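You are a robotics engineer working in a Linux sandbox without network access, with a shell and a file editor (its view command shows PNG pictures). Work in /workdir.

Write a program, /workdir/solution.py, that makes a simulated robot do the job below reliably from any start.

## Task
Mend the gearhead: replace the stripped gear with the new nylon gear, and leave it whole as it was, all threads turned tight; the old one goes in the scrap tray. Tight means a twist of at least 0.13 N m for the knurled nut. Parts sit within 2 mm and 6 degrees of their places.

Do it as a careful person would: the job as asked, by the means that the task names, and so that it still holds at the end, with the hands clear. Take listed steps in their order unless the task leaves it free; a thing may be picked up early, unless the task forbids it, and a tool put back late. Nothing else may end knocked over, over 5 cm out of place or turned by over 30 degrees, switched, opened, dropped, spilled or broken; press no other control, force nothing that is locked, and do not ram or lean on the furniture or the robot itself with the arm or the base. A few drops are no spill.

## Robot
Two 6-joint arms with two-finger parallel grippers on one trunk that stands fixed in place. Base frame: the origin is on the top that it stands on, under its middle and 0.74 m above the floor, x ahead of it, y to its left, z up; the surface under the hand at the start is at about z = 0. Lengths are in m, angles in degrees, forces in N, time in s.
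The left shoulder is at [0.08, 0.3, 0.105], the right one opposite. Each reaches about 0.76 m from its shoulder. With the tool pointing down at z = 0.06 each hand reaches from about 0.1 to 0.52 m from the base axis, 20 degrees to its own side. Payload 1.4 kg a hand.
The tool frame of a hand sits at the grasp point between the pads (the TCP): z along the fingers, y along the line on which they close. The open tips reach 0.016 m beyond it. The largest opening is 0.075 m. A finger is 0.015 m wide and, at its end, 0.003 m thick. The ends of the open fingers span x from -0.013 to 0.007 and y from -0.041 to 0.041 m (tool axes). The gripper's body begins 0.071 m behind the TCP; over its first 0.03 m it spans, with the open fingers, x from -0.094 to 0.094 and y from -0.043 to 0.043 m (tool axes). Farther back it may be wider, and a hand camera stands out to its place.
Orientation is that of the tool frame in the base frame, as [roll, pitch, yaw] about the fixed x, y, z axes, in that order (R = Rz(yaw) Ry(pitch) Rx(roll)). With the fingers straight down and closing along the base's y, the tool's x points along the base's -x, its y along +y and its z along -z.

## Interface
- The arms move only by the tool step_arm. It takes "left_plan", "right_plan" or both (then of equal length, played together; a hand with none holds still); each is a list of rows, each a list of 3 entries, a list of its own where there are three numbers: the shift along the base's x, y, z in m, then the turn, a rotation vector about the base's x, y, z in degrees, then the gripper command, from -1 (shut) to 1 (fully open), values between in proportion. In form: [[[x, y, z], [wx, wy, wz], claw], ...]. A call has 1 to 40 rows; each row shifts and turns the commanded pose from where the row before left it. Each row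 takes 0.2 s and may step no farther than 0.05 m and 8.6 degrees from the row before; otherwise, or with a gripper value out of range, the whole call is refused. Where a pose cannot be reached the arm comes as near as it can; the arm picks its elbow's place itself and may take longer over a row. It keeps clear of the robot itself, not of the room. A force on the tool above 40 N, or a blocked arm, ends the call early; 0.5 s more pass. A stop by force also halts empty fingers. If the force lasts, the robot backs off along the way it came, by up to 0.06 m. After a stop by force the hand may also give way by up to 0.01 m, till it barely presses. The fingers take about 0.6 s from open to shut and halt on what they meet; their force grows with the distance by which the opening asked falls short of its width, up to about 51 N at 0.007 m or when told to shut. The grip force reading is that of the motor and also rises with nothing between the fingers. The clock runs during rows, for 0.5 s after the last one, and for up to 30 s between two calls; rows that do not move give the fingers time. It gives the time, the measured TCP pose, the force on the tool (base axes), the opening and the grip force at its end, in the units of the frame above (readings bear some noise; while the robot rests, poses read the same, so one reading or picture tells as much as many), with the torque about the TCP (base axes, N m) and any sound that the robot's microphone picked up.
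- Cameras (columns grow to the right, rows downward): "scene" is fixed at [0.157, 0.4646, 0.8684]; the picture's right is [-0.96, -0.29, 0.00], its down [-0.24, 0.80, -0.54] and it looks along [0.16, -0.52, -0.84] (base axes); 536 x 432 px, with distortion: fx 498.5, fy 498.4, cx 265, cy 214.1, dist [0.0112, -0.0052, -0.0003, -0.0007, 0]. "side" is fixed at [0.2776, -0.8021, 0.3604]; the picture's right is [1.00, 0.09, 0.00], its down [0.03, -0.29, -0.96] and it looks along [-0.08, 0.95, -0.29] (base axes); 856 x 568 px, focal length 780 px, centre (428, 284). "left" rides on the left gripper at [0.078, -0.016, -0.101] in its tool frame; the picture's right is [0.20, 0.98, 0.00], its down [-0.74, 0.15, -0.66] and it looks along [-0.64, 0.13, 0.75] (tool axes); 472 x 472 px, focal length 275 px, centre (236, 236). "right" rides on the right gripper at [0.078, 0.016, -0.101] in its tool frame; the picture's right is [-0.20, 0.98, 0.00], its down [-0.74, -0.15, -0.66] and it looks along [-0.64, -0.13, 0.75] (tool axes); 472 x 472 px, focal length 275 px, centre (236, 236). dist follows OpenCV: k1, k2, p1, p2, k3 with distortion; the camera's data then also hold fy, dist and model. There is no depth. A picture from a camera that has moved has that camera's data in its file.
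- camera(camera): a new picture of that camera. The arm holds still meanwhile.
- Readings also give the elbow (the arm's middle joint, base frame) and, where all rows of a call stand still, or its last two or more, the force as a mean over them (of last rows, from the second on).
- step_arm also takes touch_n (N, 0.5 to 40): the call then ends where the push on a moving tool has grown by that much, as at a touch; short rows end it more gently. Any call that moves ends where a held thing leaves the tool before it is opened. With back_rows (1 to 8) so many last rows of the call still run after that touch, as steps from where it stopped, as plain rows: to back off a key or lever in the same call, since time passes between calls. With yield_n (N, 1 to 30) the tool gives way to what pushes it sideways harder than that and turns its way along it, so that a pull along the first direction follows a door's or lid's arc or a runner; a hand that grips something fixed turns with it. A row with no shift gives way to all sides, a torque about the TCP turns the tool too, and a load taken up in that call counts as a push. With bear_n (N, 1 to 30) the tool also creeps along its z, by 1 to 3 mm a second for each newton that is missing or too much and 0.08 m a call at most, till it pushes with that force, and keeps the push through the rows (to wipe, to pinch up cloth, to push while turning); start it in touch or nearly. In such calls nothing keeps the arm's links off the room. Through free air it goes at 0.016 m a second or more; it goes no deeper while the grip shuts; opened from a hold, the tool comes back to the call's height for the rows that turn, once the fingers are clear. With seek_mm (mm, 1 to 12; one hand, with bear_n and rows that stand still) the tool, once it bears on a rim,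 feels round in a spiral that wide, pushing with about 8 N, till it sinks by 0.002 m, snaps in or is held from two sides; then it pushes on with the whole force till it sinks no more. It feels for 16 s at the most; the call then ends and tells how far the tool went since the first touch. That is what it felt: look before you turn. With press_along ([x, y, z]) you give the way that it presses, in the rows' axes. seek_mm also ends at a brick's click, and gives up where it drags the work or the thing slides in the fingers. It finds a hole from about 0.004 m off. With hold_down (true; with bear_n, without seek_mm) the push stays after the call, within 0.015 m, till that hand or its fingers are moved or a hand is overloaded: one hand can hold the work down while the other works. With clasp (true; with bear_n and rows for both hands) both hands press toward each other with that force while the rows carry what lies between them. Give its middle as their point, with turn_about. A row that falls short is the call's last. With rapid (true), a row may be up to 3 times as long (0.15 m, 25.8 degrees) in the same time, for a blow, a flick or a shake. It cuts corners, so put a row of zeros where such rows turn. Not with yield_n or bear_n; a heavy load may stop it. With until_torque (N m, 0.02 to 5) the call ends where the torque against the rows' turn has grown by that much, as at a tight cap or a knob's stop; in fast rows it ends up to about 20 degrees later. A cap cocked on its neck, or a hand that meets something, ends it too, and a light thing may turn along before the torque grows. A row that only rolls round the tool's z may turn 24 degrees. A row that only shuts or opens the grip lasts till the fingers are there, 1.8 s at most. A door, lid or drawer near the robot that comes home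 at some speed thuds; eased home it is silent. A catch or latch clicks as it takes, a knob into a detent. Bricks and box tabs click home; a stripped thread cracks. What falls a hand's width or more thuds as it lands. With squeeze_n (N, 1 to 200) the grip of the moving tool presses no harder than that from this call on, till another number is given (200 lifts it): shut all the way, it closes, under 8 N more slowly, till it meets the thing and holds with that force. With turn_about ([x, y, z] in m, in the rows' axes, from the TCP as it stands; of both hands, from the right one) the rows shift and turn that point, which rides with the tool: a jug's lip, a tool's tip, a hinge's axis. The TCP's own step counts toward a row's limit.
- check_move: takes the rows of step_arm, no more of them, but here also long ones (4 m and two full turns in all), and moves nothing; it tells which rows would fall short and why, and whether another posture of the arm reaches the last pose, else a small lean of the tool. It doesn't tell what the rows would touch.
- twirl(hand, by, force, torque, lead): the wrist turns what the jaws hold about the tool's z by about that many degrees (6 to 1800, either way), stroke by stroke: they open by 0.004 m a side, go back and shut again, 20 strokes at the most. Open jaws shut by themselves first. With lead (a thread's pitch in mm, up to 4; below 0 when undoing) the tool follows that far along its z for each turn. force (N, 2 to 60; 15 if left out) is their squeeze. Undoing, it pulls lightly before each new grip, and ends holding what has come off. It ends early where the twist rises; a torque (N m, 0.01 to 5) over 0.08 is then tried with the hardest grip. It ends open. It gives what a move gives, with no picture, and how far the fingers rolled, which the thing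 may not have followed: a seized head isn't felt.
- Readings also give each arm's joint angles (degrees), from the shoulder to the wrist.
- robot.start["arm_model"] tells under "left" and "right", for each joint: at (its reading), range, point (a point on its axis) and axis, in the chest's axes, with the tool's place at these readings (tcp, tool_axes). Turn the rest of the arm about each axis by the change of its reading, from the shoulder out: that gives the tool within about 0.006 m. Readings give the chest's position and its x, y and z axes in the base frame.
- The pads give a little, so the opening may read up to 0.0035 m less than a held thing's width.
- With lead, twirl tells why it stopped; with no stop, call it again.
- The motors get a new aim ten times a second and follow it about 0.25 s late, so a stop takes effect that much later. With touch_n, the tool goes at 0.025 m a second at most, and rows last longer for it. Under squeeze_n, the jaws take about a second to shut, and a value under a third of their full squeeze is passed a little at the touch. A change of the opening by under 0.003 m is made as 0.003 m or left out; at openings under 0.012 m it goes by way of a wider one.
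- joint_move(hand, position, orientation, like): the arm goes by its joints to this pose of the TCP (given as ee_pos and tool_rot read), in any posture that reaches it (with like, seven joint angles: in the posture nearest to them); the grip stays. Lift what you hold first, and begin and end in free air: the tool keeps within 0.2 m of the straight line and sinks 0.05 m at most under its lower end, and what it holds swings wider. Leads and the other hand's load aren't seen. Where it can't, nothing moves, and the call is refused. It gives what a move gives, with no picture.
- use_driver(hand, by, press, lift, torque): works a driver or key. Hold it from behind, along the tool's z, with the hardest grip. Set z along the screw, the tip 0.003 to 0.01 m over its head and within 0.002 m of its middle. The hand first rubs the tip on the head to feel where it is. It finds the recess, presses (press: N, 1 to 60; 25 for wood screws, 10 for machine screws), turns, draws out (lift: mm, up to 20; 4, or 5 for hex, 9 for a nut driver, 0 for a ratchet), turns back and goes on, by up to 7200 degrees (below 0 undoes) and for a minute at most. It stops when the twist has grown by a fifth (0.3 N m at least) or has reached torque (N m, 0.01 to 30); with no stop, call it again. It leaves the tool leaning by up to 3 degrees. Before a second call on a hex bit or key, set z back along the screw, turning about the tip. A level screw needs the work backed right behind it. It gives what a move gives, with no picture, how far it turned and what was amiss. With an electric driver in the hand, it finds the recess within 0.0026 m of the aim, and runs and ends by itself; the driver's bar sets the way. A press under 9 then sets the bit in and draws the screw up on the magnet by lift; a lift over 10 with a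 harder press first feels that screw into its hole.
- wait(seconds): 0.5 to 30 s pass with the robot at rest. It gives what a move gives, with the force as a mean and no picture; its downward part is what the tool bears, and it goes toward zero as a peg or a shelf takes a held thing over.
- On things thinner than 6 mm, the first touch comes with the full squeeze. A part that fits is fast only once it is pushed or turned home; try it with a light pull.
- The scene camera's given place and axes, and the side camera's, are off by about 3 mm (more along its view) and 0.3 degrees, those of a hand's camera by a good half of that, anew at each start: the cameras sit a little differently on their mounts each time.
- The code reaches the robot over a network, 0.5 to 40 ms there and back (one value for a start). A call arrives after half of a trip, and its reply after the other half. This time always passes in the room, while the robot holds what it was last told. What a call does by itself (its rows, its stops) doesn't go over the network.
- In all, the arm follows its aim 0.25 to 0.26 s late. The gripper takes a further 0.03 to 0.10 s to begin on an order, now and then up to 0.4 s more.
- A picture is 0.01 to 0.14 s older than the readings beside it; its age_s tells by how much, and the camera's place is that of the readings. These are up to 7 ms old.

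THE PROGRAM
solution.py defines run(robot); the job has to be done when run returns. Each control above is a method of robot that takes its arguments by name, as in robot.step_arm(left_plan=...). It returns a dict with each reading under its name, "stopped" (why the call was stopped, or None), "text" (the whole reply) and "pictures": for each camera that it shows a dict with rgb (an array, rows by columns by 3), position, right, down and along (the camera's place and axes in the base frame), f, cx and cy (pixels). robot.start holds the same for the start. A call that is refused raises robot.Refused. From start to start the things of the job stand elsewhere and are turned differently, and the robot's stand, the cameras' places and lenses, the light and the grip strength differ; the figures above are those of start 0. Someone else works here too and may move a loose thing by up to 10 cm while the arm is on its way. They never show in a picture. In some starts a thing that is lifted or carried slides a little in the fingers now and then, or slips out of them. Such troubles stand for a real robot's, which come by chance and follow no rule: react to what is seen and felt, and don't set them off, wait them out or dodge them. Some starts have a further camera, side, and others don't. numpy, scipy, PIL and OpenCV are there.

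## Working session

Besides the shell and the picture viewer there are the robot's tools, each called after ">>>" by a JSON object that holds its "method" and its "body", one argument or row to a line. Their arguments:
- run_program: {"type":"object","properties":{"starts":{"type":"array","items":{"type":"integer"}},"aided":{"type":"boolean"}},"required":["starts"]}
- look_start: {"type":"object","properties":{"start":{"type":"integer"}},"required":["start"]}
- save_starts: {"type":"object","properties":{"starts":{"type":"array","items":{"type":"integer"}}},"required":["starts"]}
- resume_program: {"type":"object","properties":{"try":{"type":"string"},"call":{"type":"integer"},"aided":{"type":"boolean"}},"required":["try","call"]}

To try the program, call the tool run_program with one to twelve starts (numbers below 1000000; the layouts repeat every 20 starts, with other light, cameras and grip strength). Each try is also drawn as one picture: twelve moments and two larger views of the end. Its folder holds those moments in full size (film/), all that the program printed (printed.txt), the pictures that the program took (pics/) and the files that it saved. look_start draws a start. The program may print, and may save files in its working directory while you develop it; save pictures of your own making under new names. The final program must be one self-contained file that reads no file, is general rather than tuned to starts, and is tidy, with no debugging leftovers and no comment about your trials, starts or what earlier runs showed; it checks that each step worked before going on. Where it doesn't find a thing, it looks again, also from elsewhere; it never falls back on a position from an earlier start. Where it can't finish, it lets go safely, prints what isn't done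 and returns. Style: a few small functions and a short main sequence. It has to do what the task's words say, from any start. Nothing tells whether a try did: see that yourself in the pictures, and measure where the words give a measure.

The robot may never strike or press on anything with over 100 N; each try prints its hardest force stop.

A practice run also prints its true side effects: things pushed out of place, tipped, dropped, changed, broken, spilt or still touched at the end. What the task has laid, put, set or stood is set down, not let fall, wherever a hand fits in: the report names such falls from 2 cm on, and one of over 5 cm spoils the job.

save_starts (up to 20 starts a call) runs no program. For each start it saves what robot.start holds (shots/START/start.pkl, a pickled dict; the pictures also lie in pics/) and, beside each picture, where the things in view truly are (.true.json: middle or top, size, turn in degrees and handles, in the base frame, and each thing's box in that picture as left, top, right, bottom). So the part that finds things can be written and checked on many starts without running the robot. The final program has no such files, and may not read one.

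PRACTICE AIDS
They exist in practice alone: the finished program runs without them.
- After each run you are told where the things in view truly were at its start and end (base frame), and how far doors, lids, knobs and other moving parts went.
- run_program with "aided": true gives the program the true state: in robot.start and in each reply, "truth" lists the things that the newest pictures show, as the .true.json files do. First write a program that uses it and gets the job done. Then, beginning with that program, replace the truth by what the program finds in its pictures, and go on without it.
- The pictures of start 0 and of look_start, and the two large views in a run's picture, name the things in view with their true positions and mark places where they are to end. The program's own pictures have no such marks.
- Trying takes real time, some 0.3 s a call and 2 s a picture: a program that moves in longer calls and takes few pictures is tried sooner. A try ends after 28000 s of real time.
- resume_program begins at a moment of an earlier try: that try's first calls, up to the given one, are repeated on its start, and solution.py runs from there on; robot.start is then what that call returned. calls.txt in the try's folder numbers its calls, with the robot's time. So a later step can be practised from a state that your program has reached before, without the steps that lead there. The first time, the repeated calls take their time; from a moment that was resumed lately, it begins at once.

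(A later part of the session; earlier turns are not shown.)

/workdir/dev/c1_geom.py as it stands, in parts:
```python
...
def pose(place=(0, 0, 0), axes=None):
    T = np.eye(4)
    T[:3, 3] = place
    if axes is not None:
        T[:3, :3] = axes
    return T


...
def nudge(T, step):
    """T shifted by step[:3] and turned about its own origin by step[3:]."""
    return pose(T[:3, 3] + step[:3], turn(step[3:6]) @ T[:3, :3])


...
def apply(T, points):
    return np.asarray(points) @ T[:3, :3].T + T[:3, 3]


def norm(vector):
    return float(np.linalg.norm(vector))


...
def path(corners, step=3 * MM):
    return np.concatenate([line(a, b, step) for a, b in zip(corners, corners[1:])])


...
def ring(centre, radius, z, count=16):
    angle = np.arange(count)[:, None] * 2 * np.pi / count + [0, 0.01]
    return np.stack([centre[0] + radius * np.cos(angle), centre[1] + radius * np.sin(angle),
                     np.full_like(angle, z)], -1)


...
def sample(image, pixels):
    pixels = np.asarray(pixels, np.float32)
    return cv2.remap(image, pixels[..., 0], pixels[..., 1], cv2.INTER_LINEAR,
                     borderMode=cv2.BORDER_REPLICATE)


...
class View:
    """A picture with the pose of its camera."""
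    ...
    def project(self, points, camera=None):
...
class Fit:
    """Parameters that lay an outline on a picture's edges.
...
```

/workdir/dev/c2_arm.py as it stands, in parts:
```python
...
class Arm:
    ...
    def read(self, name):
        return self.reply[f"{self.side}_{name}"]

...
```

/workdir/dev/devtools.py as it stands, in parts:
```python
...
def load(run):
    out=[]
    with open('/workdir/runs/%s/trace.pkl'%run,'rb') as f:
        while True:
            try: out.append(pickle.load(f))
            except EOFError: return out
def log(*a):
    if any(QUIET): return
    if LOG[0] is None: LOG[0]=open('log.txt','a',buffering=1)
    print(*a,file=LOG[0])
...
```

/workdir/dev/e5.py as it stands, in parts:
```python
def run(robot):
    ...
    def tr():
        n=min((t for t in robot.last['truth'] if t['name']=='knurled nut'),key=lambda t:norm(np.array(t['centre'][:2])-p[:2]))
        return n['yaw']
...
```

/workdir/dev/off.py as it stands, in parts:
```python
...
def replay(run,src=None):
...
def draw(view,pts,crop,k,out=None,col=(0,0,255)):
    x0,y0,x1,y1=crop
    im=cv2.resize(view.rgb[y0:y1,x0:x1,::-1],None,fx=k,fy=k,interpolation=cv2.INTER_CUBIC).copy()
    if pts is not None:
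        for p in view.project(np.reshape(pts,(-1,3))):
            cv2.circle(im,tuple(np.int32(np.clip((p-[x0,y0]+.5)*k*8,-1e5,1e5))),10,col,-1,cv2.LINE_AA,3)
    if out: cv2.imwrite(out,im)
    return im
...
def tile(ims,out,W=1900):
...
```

View /workdir/pics/z1.png

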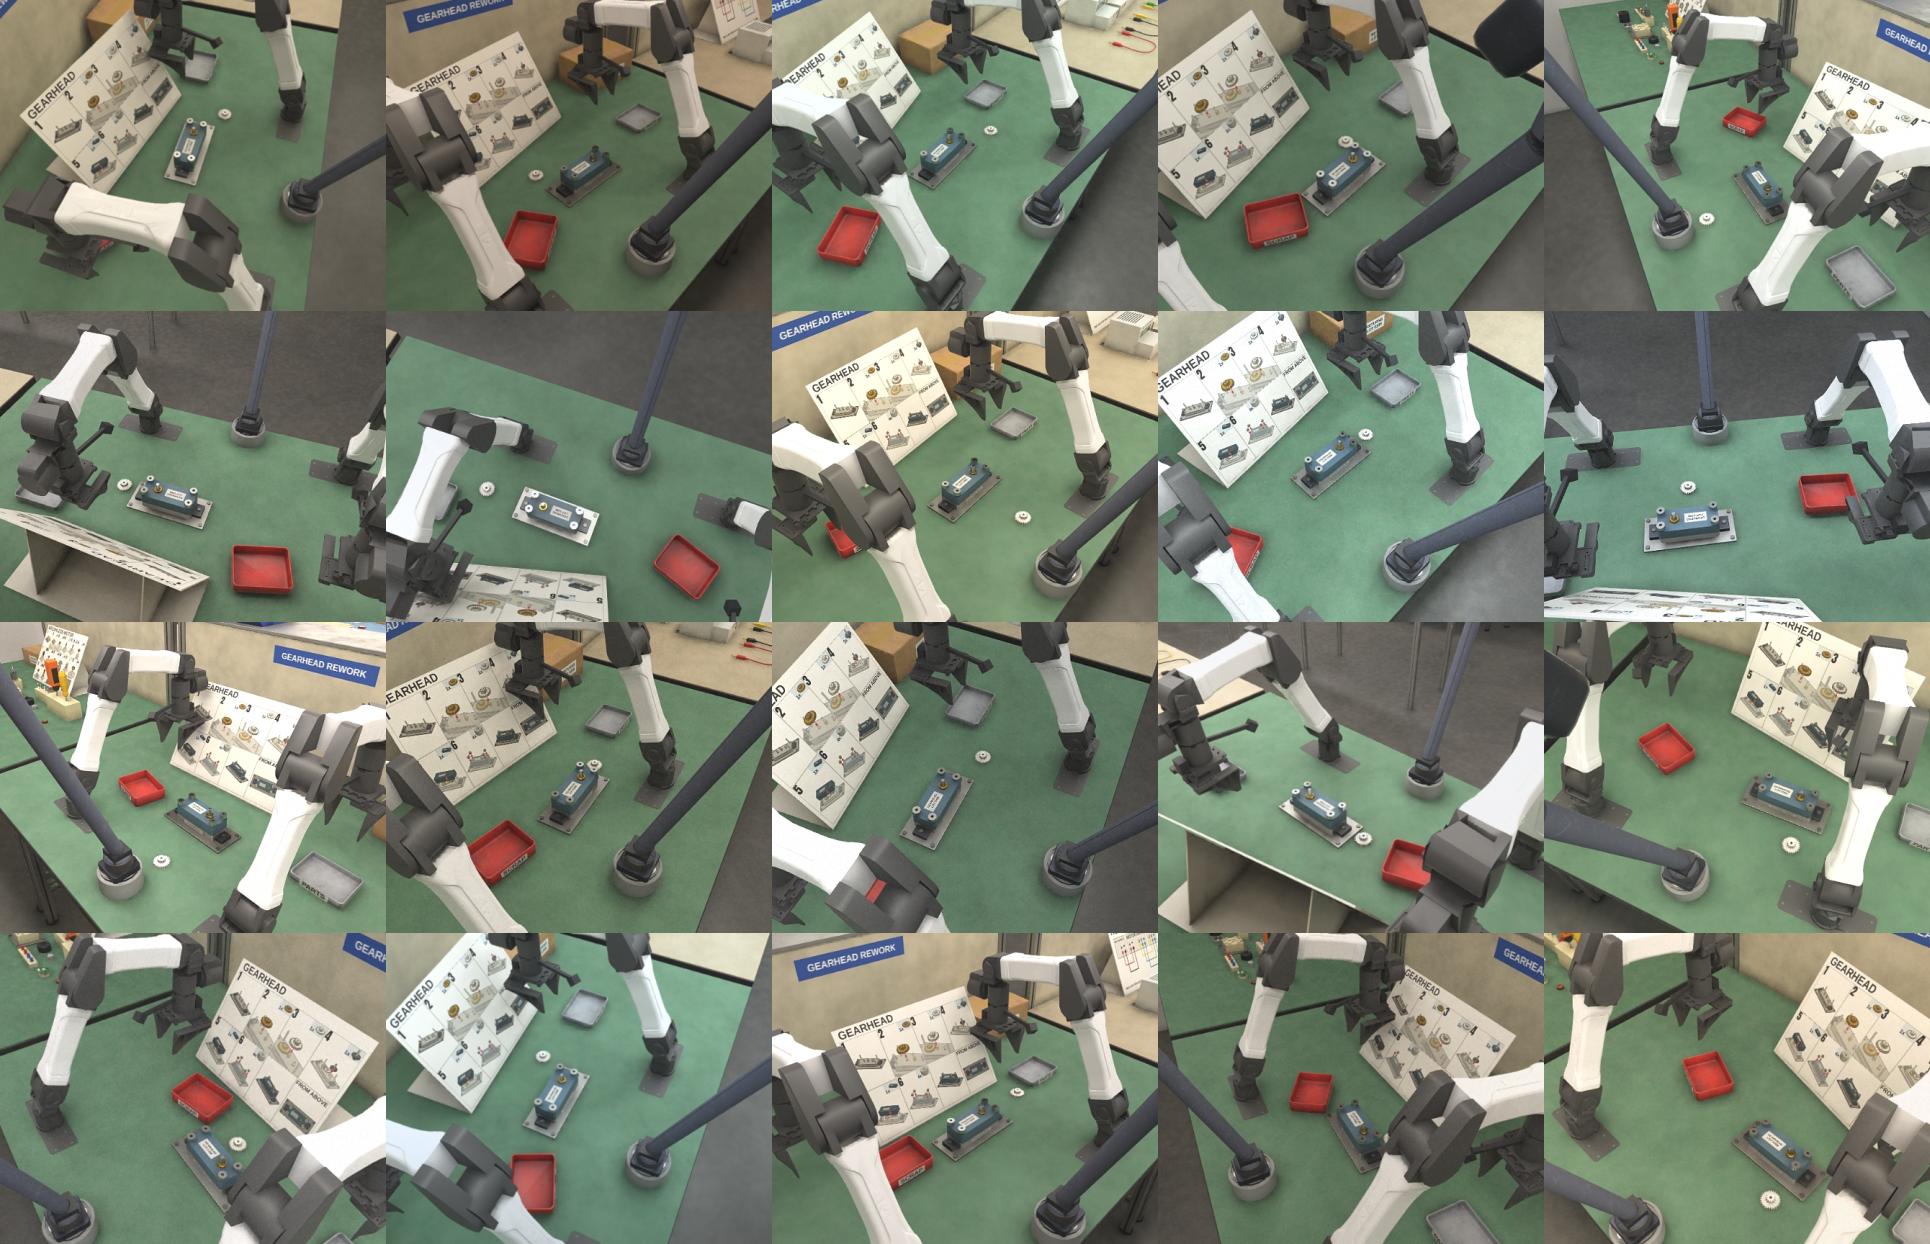

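```bash
cd /workdir; cat > dev/lay.py <<'E'
import pickle,json,glob,numpy as np
def truth(s):
    T={}
    for f in glob.glob(f'/workdir/shots/{s}/pics/*.true.json'):
        j=json.load(open(f)); j=j['things'] if isinstance(j,dict) and 'things' in j else j
        for t in j:
            T[t['name']]=t
    return T
def start(s): return pickle.load(open(f'/workdir/shots/{s}/start.pkl','rb'))
if __name__=='__main__':
    for s in range(20):
        T=truth(s); g=np.array(T['gearhead cover']['centre'][:2]); n=np.array(T['new nylon gear']['centre'][:2]); t=np.array(T['scrap tray']['centre'][:2]); l=T['gearhead leaflet']
        rr=lambda p:'%.2f/%.2f'%(np.hypot(*(p-[.06,.3])),np.hypot(*(p-[.06,-.3])))
        print(s,'G',g,rr(g),'new',n,'rel',((n-g)*1000).round(),rr(n),'tray',t,int(T['scrap tray']['yaw']),rr(t),'leaf',np.round(np.array(l['centre'][:2])-g,2),int(l['yaw']))
E
python3 dev/lay.py; python3 - <<'E'
import sys; sys.path.insert(0,'/workdir/dev')
from lay import *
s=start(0); print(s['arm_model']['right'])
E
```

```text
0 G [ 0.32 -0.08] 0.46/0.34 new [ 0.258 -0.239] rel [ -62. -159.] 0.57/0.21 tray [0.481 0.233] -128 0.43/0.68 leaf [ 0.23 -0.01] -102
1 G [ 0.27 -0.08] 0.43/0.30 new [0.372 0.007] rel [102.  87.] 0.43/0.44 tray [0.209 0.162] -56 0.20/0.49 leaf [0.31 0.07] -77
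2 G [ 0.32 -0.03] 0.42/0.37 new [ 0.277 -0.213] rel [ -43. -183.] 0.56/0.23 tray [0.337 0.3  ] -68 0.28/0.66 leaf [0.31 0.01] -75
3 G [ 0.22 -0.13] 0.46/0.23 new [ 0.3  -0.22] rel [ 80. -90.] 0.57/0.25 tray [0.245 0.064] -121 0.30/0.41 leaf [0.29 0.11] -78
4 G [0.27 0.02] 0.35/0.38 new [0.093 0.002] rel [-177.  -18.] 0.30/0.30 tray [0.38  0.342] -61 0.32/0.72 leaf [ 0.3  -0.04] -79
5 G [ 0.32 -0.13] 0.50/0.31 new [ 0.301 -0.271] rel [ -19. -141.] 0.62/0.24 tray [0.426 0.135] -74 0.40/0.57 leaf [ 0.24 -0.05] -93
6 G [ 0.22 -0.13] 0.46/0.23 new [ 0.218 -0.327] rel [  -2. -197.] 0.65/0.16 tray [0.227 0.215] -109 0.19/0.54 leaf [ 0.25 -0.  ] -74
7 G [ 0.32 -0.08] 0.46/0.34 new [ 0.152 -0.1  ] rel [-168.  -20.] 0.41/0.22 tray [0.428 0.192] -107 0.38/0.61 leaf [ 0.33 -0.04] -86
8 G [ 0.32 -0.08] 0.46/0.34 new [ 0.329 -0.218] rel [   9. -138.] 0.58/0.28 tray [0.284 0.259] -63 0.23/0.60 leaf [0.26 0.05] -80
9 G [ 0.32 -0.08] 0.46/0.34 new [ 0.194 -0.077] rel [-126.    3.] 0.40/0.26 tray [0.272 0.265] -94 0.21/0.60 leaf [ 0.25 -0.01] -101
10 G [0.27 0.02] 0.35/0.38 new [ 0.106 -0.013] rel [-164.  -33.] 0.32/0.29 tray [0.248 0.26 ] -101 0.19/0.59 leaf [0.26 0.11] -86
11 G [ 0.22 -0.13] 0.46/0.23 new [ 0.237 -0.266] rel [  17. -136.] 0.59/0.18 tray [0.278 0.099] -105 0.30/0.45 leaf [ 0.31 -0.02] -100
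12 G [ 0.32 -0.03] 0.42/0.37 new [ 0.286 -0.212] rel [ -34. -182.] 0.56/0.24 tray [0.308 0.207] -91 0.26/0.56 leaf [ 0.3  -0.04] -85
13 G [ 0.27 -0.13] 0.48/0.27 new [ 0.255 -0.001] rel [-15. 129.] 0.36/0.36 tray [0.252 0.145] -71 0.25/0.48 leaf [0.26 0.13] -77
14 G [ 0.27 -0.13] 0.48/0.27 new [ 0.17  -0.179] rel [-100.  -49.] 0.49/0.16 tray [0.287 0.218] -115 0.24/0.57 leaf [0.26 0.03] -104
15 G [ 0.32 -0.03] 0.42/0.37 new [ 0.406 -0.01 ] rel [86. 20.] 0.46/0.45 tray [0.411 0.149] -77 0.38/0.57 leaf [0.28 0.13] -88
16 G [ 0.27 -0.08] 0.43/0.30 new [ 0.37  -0.193] rel [ 100. -113.] 0.58/0.33 tray [0.216 0.151] -65 0.22/0.48 leaf [ 0.29 -0.08] -87
17 G [ 0.32 -0.08] 0.46/0.34 new [ 0.353 -0.293] rel [  33. -213.] 0.66/0.29 tray [0.351 0.131] -92 0.34/0.52 leaf [ 0.21 -0.  ] -91
18 G [0.27 0.02] 0.35/0.38 new [ 0.342 -0.024] rel [ 72. -44.] 0.43/0.39 tray [0.222 0.21 ] -123 0.19/0.54 leaf [0.27 0.12] -87
19 G [ 0.32 -0.08] 0.46/0.34 new [ 0.232 -0.135] rel [-88. -55.] 0.47/0.24 tray [0.372 0.208] -115 0.33/0.60 leaf [0.3  0.01] -105
{'at': [0.38, 26.58, 0.0, 72.91, 82.91, 89.53, 0.4], 'range': [[-148.0, 173.0], [-88.0, 118.0], [0.0, 0.0], [2.0, 175.0], [-88.0, 88.0], [2.0, 178.0], [-118.0, 118.0]], 'point': [[0.06, -0.3, -0.0409], [0.08, -0.2998, 0.0], [0.08, -0.2998, 0.0], [0.1981, -0.2991, 0.2361], [0.4497, -0.2974, 0.2549], [0.486, -0.2972, 0.1793], [0.4451, -0.2972, 0.1457]], 'axis': [[0.0, 0.0, 1.0], [-0.0066, 1.0, 0.0], [0.0, 0.0, 0.0], [-0.0066, 1.0, 0.0], [-0.0066, 1.0, 0.0], [-0.9991, -0.0066, 0.0419], [-0.042, 0.0079, -0.9991]], 'slides': [False, False, False, False, False, False, False], 'tcp': [0.3956, -0.2961, 0.0167], 'tool_axes': [[-0.9991, 0.0003, 0.042], [0.0007, 1.0, 0.0079], [-0.042, 0.0079, -0.9991]]}
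```

```bash
cd /workdir; cat > /tmp/a.py <<'E'
import sys; sys.path.insert(0,'/workdir/dev')
from off import *
ns,views,arms,tr=replay('008_start7'); globals().update({k:v for k,v in ns.items() if k[0]!='_'})
a=arms['right']; ims=[]
for c in (72,74,81):
  v=views[c]
  T=v.pose@np.linalg.inv(a.mount)
  n=min((t for t in tr[c-1][2]['truth'] if t['name']=='knurled nut'),key=lambda t:norm(np.array(t['centre'])-T[:3,3]))
  print('truth in tool',apply(np.linalg.inv(T),np.array(n['centre'])-[0,0,.0065])*1000)
  for free in (0,1):
    if free: v.blocked[:]=0
    guess=pose([0,0,.0215],np.diag([-1.,1,-1]))
    out=np.concatenate([ring((0,0),.0094,.013,28),ring((0,0),.003,.013,12),ring((0,0),.0094,0,28)])
    eye=apply(np.linalg.inv(guess),a.mount[:3,3])
    vis=(out[:,0,2]>0)|((out[:,0,:2]*(eye[:2]-out[:,0,:2])).sum(1)>0)
    f=Fit(v,lambda x:v.project(apply(nudge(guess,x),out),a.mount),lambda x:vis,np.diag(np.array([.003,.0005,.001,.005,.02,.001])**2),(7,5,3,2,1.5,1.5))
    print(c,f.share,f.count,f.x*1000,np.sqrt(np.diag(f.spread))*1000)
    ims.append(draw(v,apply(T@nudge(guess,f.x),out[f.seen,0]),(200,170,280,250),7))
tile(ims,'/workdir/pics/z1.png')
E
python3 /tmp/a.py
```

```text
truth in tool [-2.915 -0.711 20.718]
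72 0.5294117647058824 18 [-2.765 -0.03  -0.222 -0.028  1.763  0.   ] [ 0.742  0.381  0.91   4.987 19.27   1.   ]
72 0.1509433962264151 8 [ 0.012 -0.023  0.008 -0.025 -0.081  0.   ] [ 0.899  0.386  0.963  4.98  19.801  1.   ]
truth in tool [-3.031 -0.784 20.868]
74 0.5 17 [-2.778  0.012 -0.21   0.036  1.722  0.   ] [ 0.817  0.357  0.935  4.98  19.207  1.   ]
74 0.5094339622641509 27 [-2.794  0.025 -0.178  0.02   2.096  0.   ] [ 0.765  0.271  0.89   4.968 19.062  1.   ]
truth in tool [-3.107 -0.415 21.095]
81 0.5294117647058824 18 [-2.797 -0.007 -0.202  0.002  2.121  0.   ] [ 0.83   0.391  0.939  4.987 19.305  1.   ]
81 0.1320754716981132 7 [ 0.232 -0.054 -0.016 -0.085 -0.071 -0.   ] [ 0.797  0.361  0.963  4.977 19.639  1.   ]
```

View /workdir/pics/z1.png

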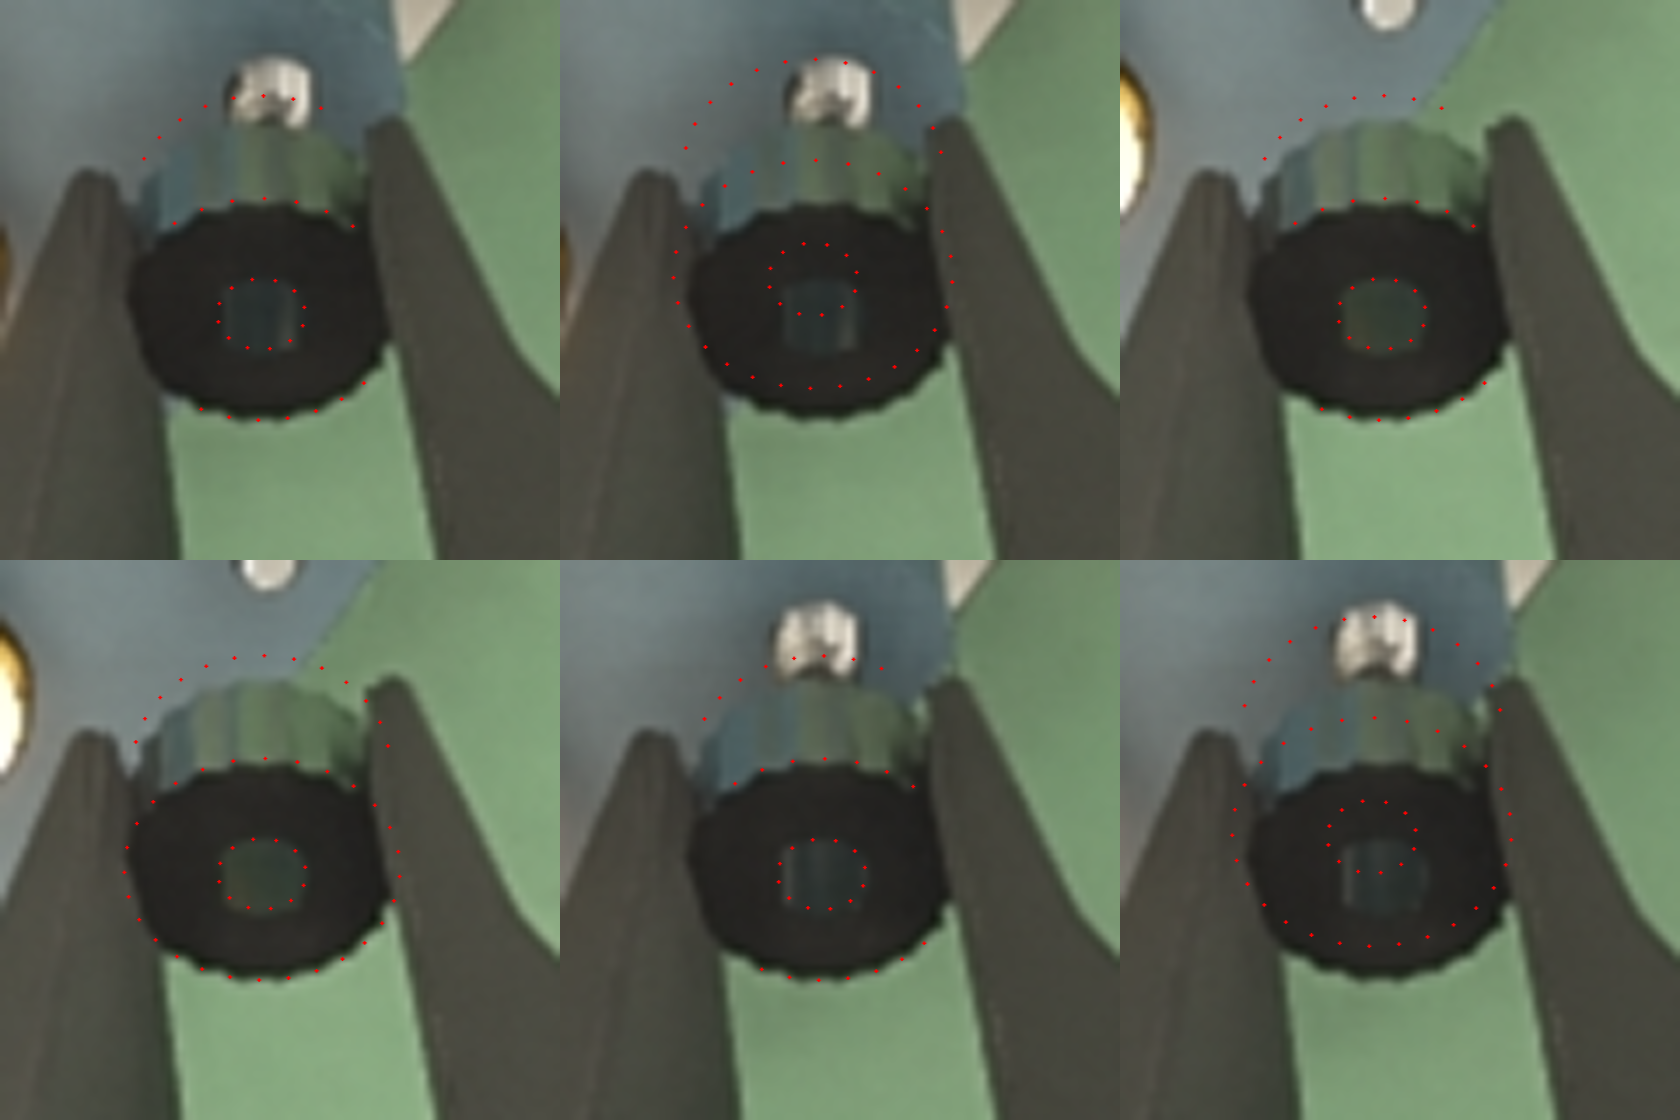

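```bash
cd /workdir; cat > /tmp/a.py <<'E'
import sys; sys.path.insert(0,'/workdir/dev')
from off import *
import lay
exec(open('/workdir/dev/c1_geom.py').read())
ims=[]
def chroma(v):
    L=np.log(cv2.GaussianBlur(v.image,(0,0),.7)+6); c=L[...,[0,2]]-L[...,[1]]
    ref=np.median(c[(c.sum(2)<-.4)&(c.max(2)<0)],0); return c-ref,ref
for s in range(20):
    st=lay.start(s); T=lay.truth(s); g=np.array(T['gearhead cover']['centre'])*[1,1,0]
    v=View(st['pictures']['scene']); c,ref=chroma(v)
    def at(P): return np.median(sample(c.astype(np.float32),v.project(np.array(P))[None])[0],0).round(2)
    print(s,ref.round(2),[chroma(View(st['pictures'][k]))[1].round(2) for k in('left','right')],'cover',at([g+[x,y,.053] for x in(-.021,.021) for y in(-.02,0,.02,.03)]),'gear',at([np.array(T['new nylon gear']['centre'])+[x,y,0] for x in(-.01,.01) for y in(-.01,.01)]),'tray',at([np.array(T['scrap tray']['centre'])+[x,y,0] for x in(-.01,.01) for y in(-.01,.01)]))
    if s in(0,3,6,16):
      for k in ('scene','left','right'):
        v=View(st['pictures'][k]); c,ref=chroma(v)
        im=np.zeros(c.shape[:2]+(3,),np.uint8); im[...,1]=255*(np.abs(c).max(2)<.16); im[...,0]=255*((c[...,1]-c[...,0]>.22)&(c[...,0]<.25)); im[...,2]=255*(c[...,0]>.9)
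        ims+= [cv2.resize(v.rgb[...,::-1],(315,300)),cv2.resize(im,(315,300))]
tile(ims,'/workdir/pics/z1.png')
E
python3 /tmp/a.py
```

```text
0 [-0.2  -0.26] [array([-0.24, -0.24], dtype=float32), array([-0.25, -0.24], dtype=float32)] cover [0.07 0.27] gear [0.23 0.14] tray [0.22 0.15]
1 [-0.18 -0.27] [array([-0.21, -0.23], dtype=float32), array([-0.25, -0.21], dtype=float32)] cover [0.04 0.28] gear [0.23 0.13] tray [1.1  0.13]
2 [-0.27 -0.22] [array([-0.23, -0.25], dtype=float32), array([-0.23, -0.24], dtype=float32)] cover [0.04 0.28] gear [0.16 0.1 ] tray [1.12 0.11]
3 [-0.24 -0.21] [array([-0.24, -0.22], dtype=float32), array([-0.23, -0.23], dtype=float32)] cover [0.05 0.27] gear [0.24 0.13] tray [1.12 0.13]
4 [-0.25 -0.22] [array([-0.16, -0.28], dtype=float32), array([-0.21, -0.24], dtype=float32)] cover [0.05 0.28] gear [0.24 0.16] tray [1.14 0.12]
5 [-0.22 -0.22] [array([-0.15, -0.27], dtype=float32), array([-0.19, -0.24], dtype=float32)] cover [0.08 0.27] gear [0.24 0.16] tray [0.96 0.14]
6 [-0.24 -0.19] [array([-0.25, -0.23], dtype=float32), array([-0.25, -0.2 ], dtype=float32)] cover [0.11 0.25] gear [0.16 0.09] tray [0.97 0.13]
7 [-0.2  -0.27] [array([-0.18, -0.28], dtype=float32), array([-0.21, -0.27], dtype=float32)] cover [0.04 0.28] gear [0.21 0.16] tray [0.23 0.17]
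8 [-0.28 -0.17] [array([-0.26, -0.2 ], dtype=float32), array([-0.26, -0.19], dtype=float32)] cover [0.05 0.28] gear [0.26 0.15] tray [0.26 0.18]
9 [-0.28 -0.14] [array([-0.24, -0.19], dtype=float32), array([-0.27, -0.17], dtype=float32)] cover [0.07 0.27] gear [0.24 0.13] tray [1.05 0.13]
10 [-0.21 -0.23] [array([-0.26, -0.2 ], dtype=float32), array([-0.26, -0.2 ], dtype=float32)] cover [0.03 0.28] gear [0.15 0.12] tray [1.13 0.12]
11 [-0.22 -0.24] [array([-0.21, -0.27], dtype=float32), array([-0.27, -0.22], dtype=float32)] cover [0.04 0.29] gear [0.24 0.15] tray [1.11 0.13]
12 [-0.24 -0.2 ] [array([-0.25, -0.24], dtype=float32), array([-0.25, -0.21], dtype=float32)] cover [0.05 0.28] gear [0.24 0.12] tray [0.25 0.17]
13 [-0.22 -0.2 ] [array([-0.23, -0.22], dtype=float32), array([-0.2 , -0.23], dtype=float32)] cover [0.07 0.26] gear [0.23 0.16] tray [0.95 0.13]
14 [-0.23 -0.26] [array([-0.22, -0.27], dtype=float32), array([-0.2 , -0.31], dtype=float32)] cover [0.09 0.23] gear [0.21 0.13] tray [1.16 0.12]
15 [-0.24 -0.2 ] [array([-0.22, -0.23], dtype=float32), array([-0.24, -0.22], dtype=float32)] cover [0.04 0.29] gear [0.26 0.15] tray [1.16 0.11]
16 [-0.29 -0.16] [array([-0.21, -0.24], dtype=float32), array([-0.24, -0.22], dtype=float32)] cover [0.06 0.27] gear [0.14 0.07] tray [0.93 0.14]
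17 [-0.22 -0.22] [array([-0.22, -0.22], dtype=float32), array([-0.23, -0.22], dtype=float32)] cover [0.05 0.27] gear [0.24 0.14] tray [1.13 0.11]
18 [-0.21 -0.24] [array([-0.22, -0.2 ], dtype=float32), array([-0.24, -0.21], dtype=float32)] cover [0.04 0.24] gear [0.26 0.18] tray [1.12 0.12]
19 [-0.19 -0.27] [array([-0.22, -0.26], dtype=float32), array([-0.22, -0.26], dtype=float32)] cover [0.03 0.29] gear [0.24 0.16] tray [1.18 0.12]
```

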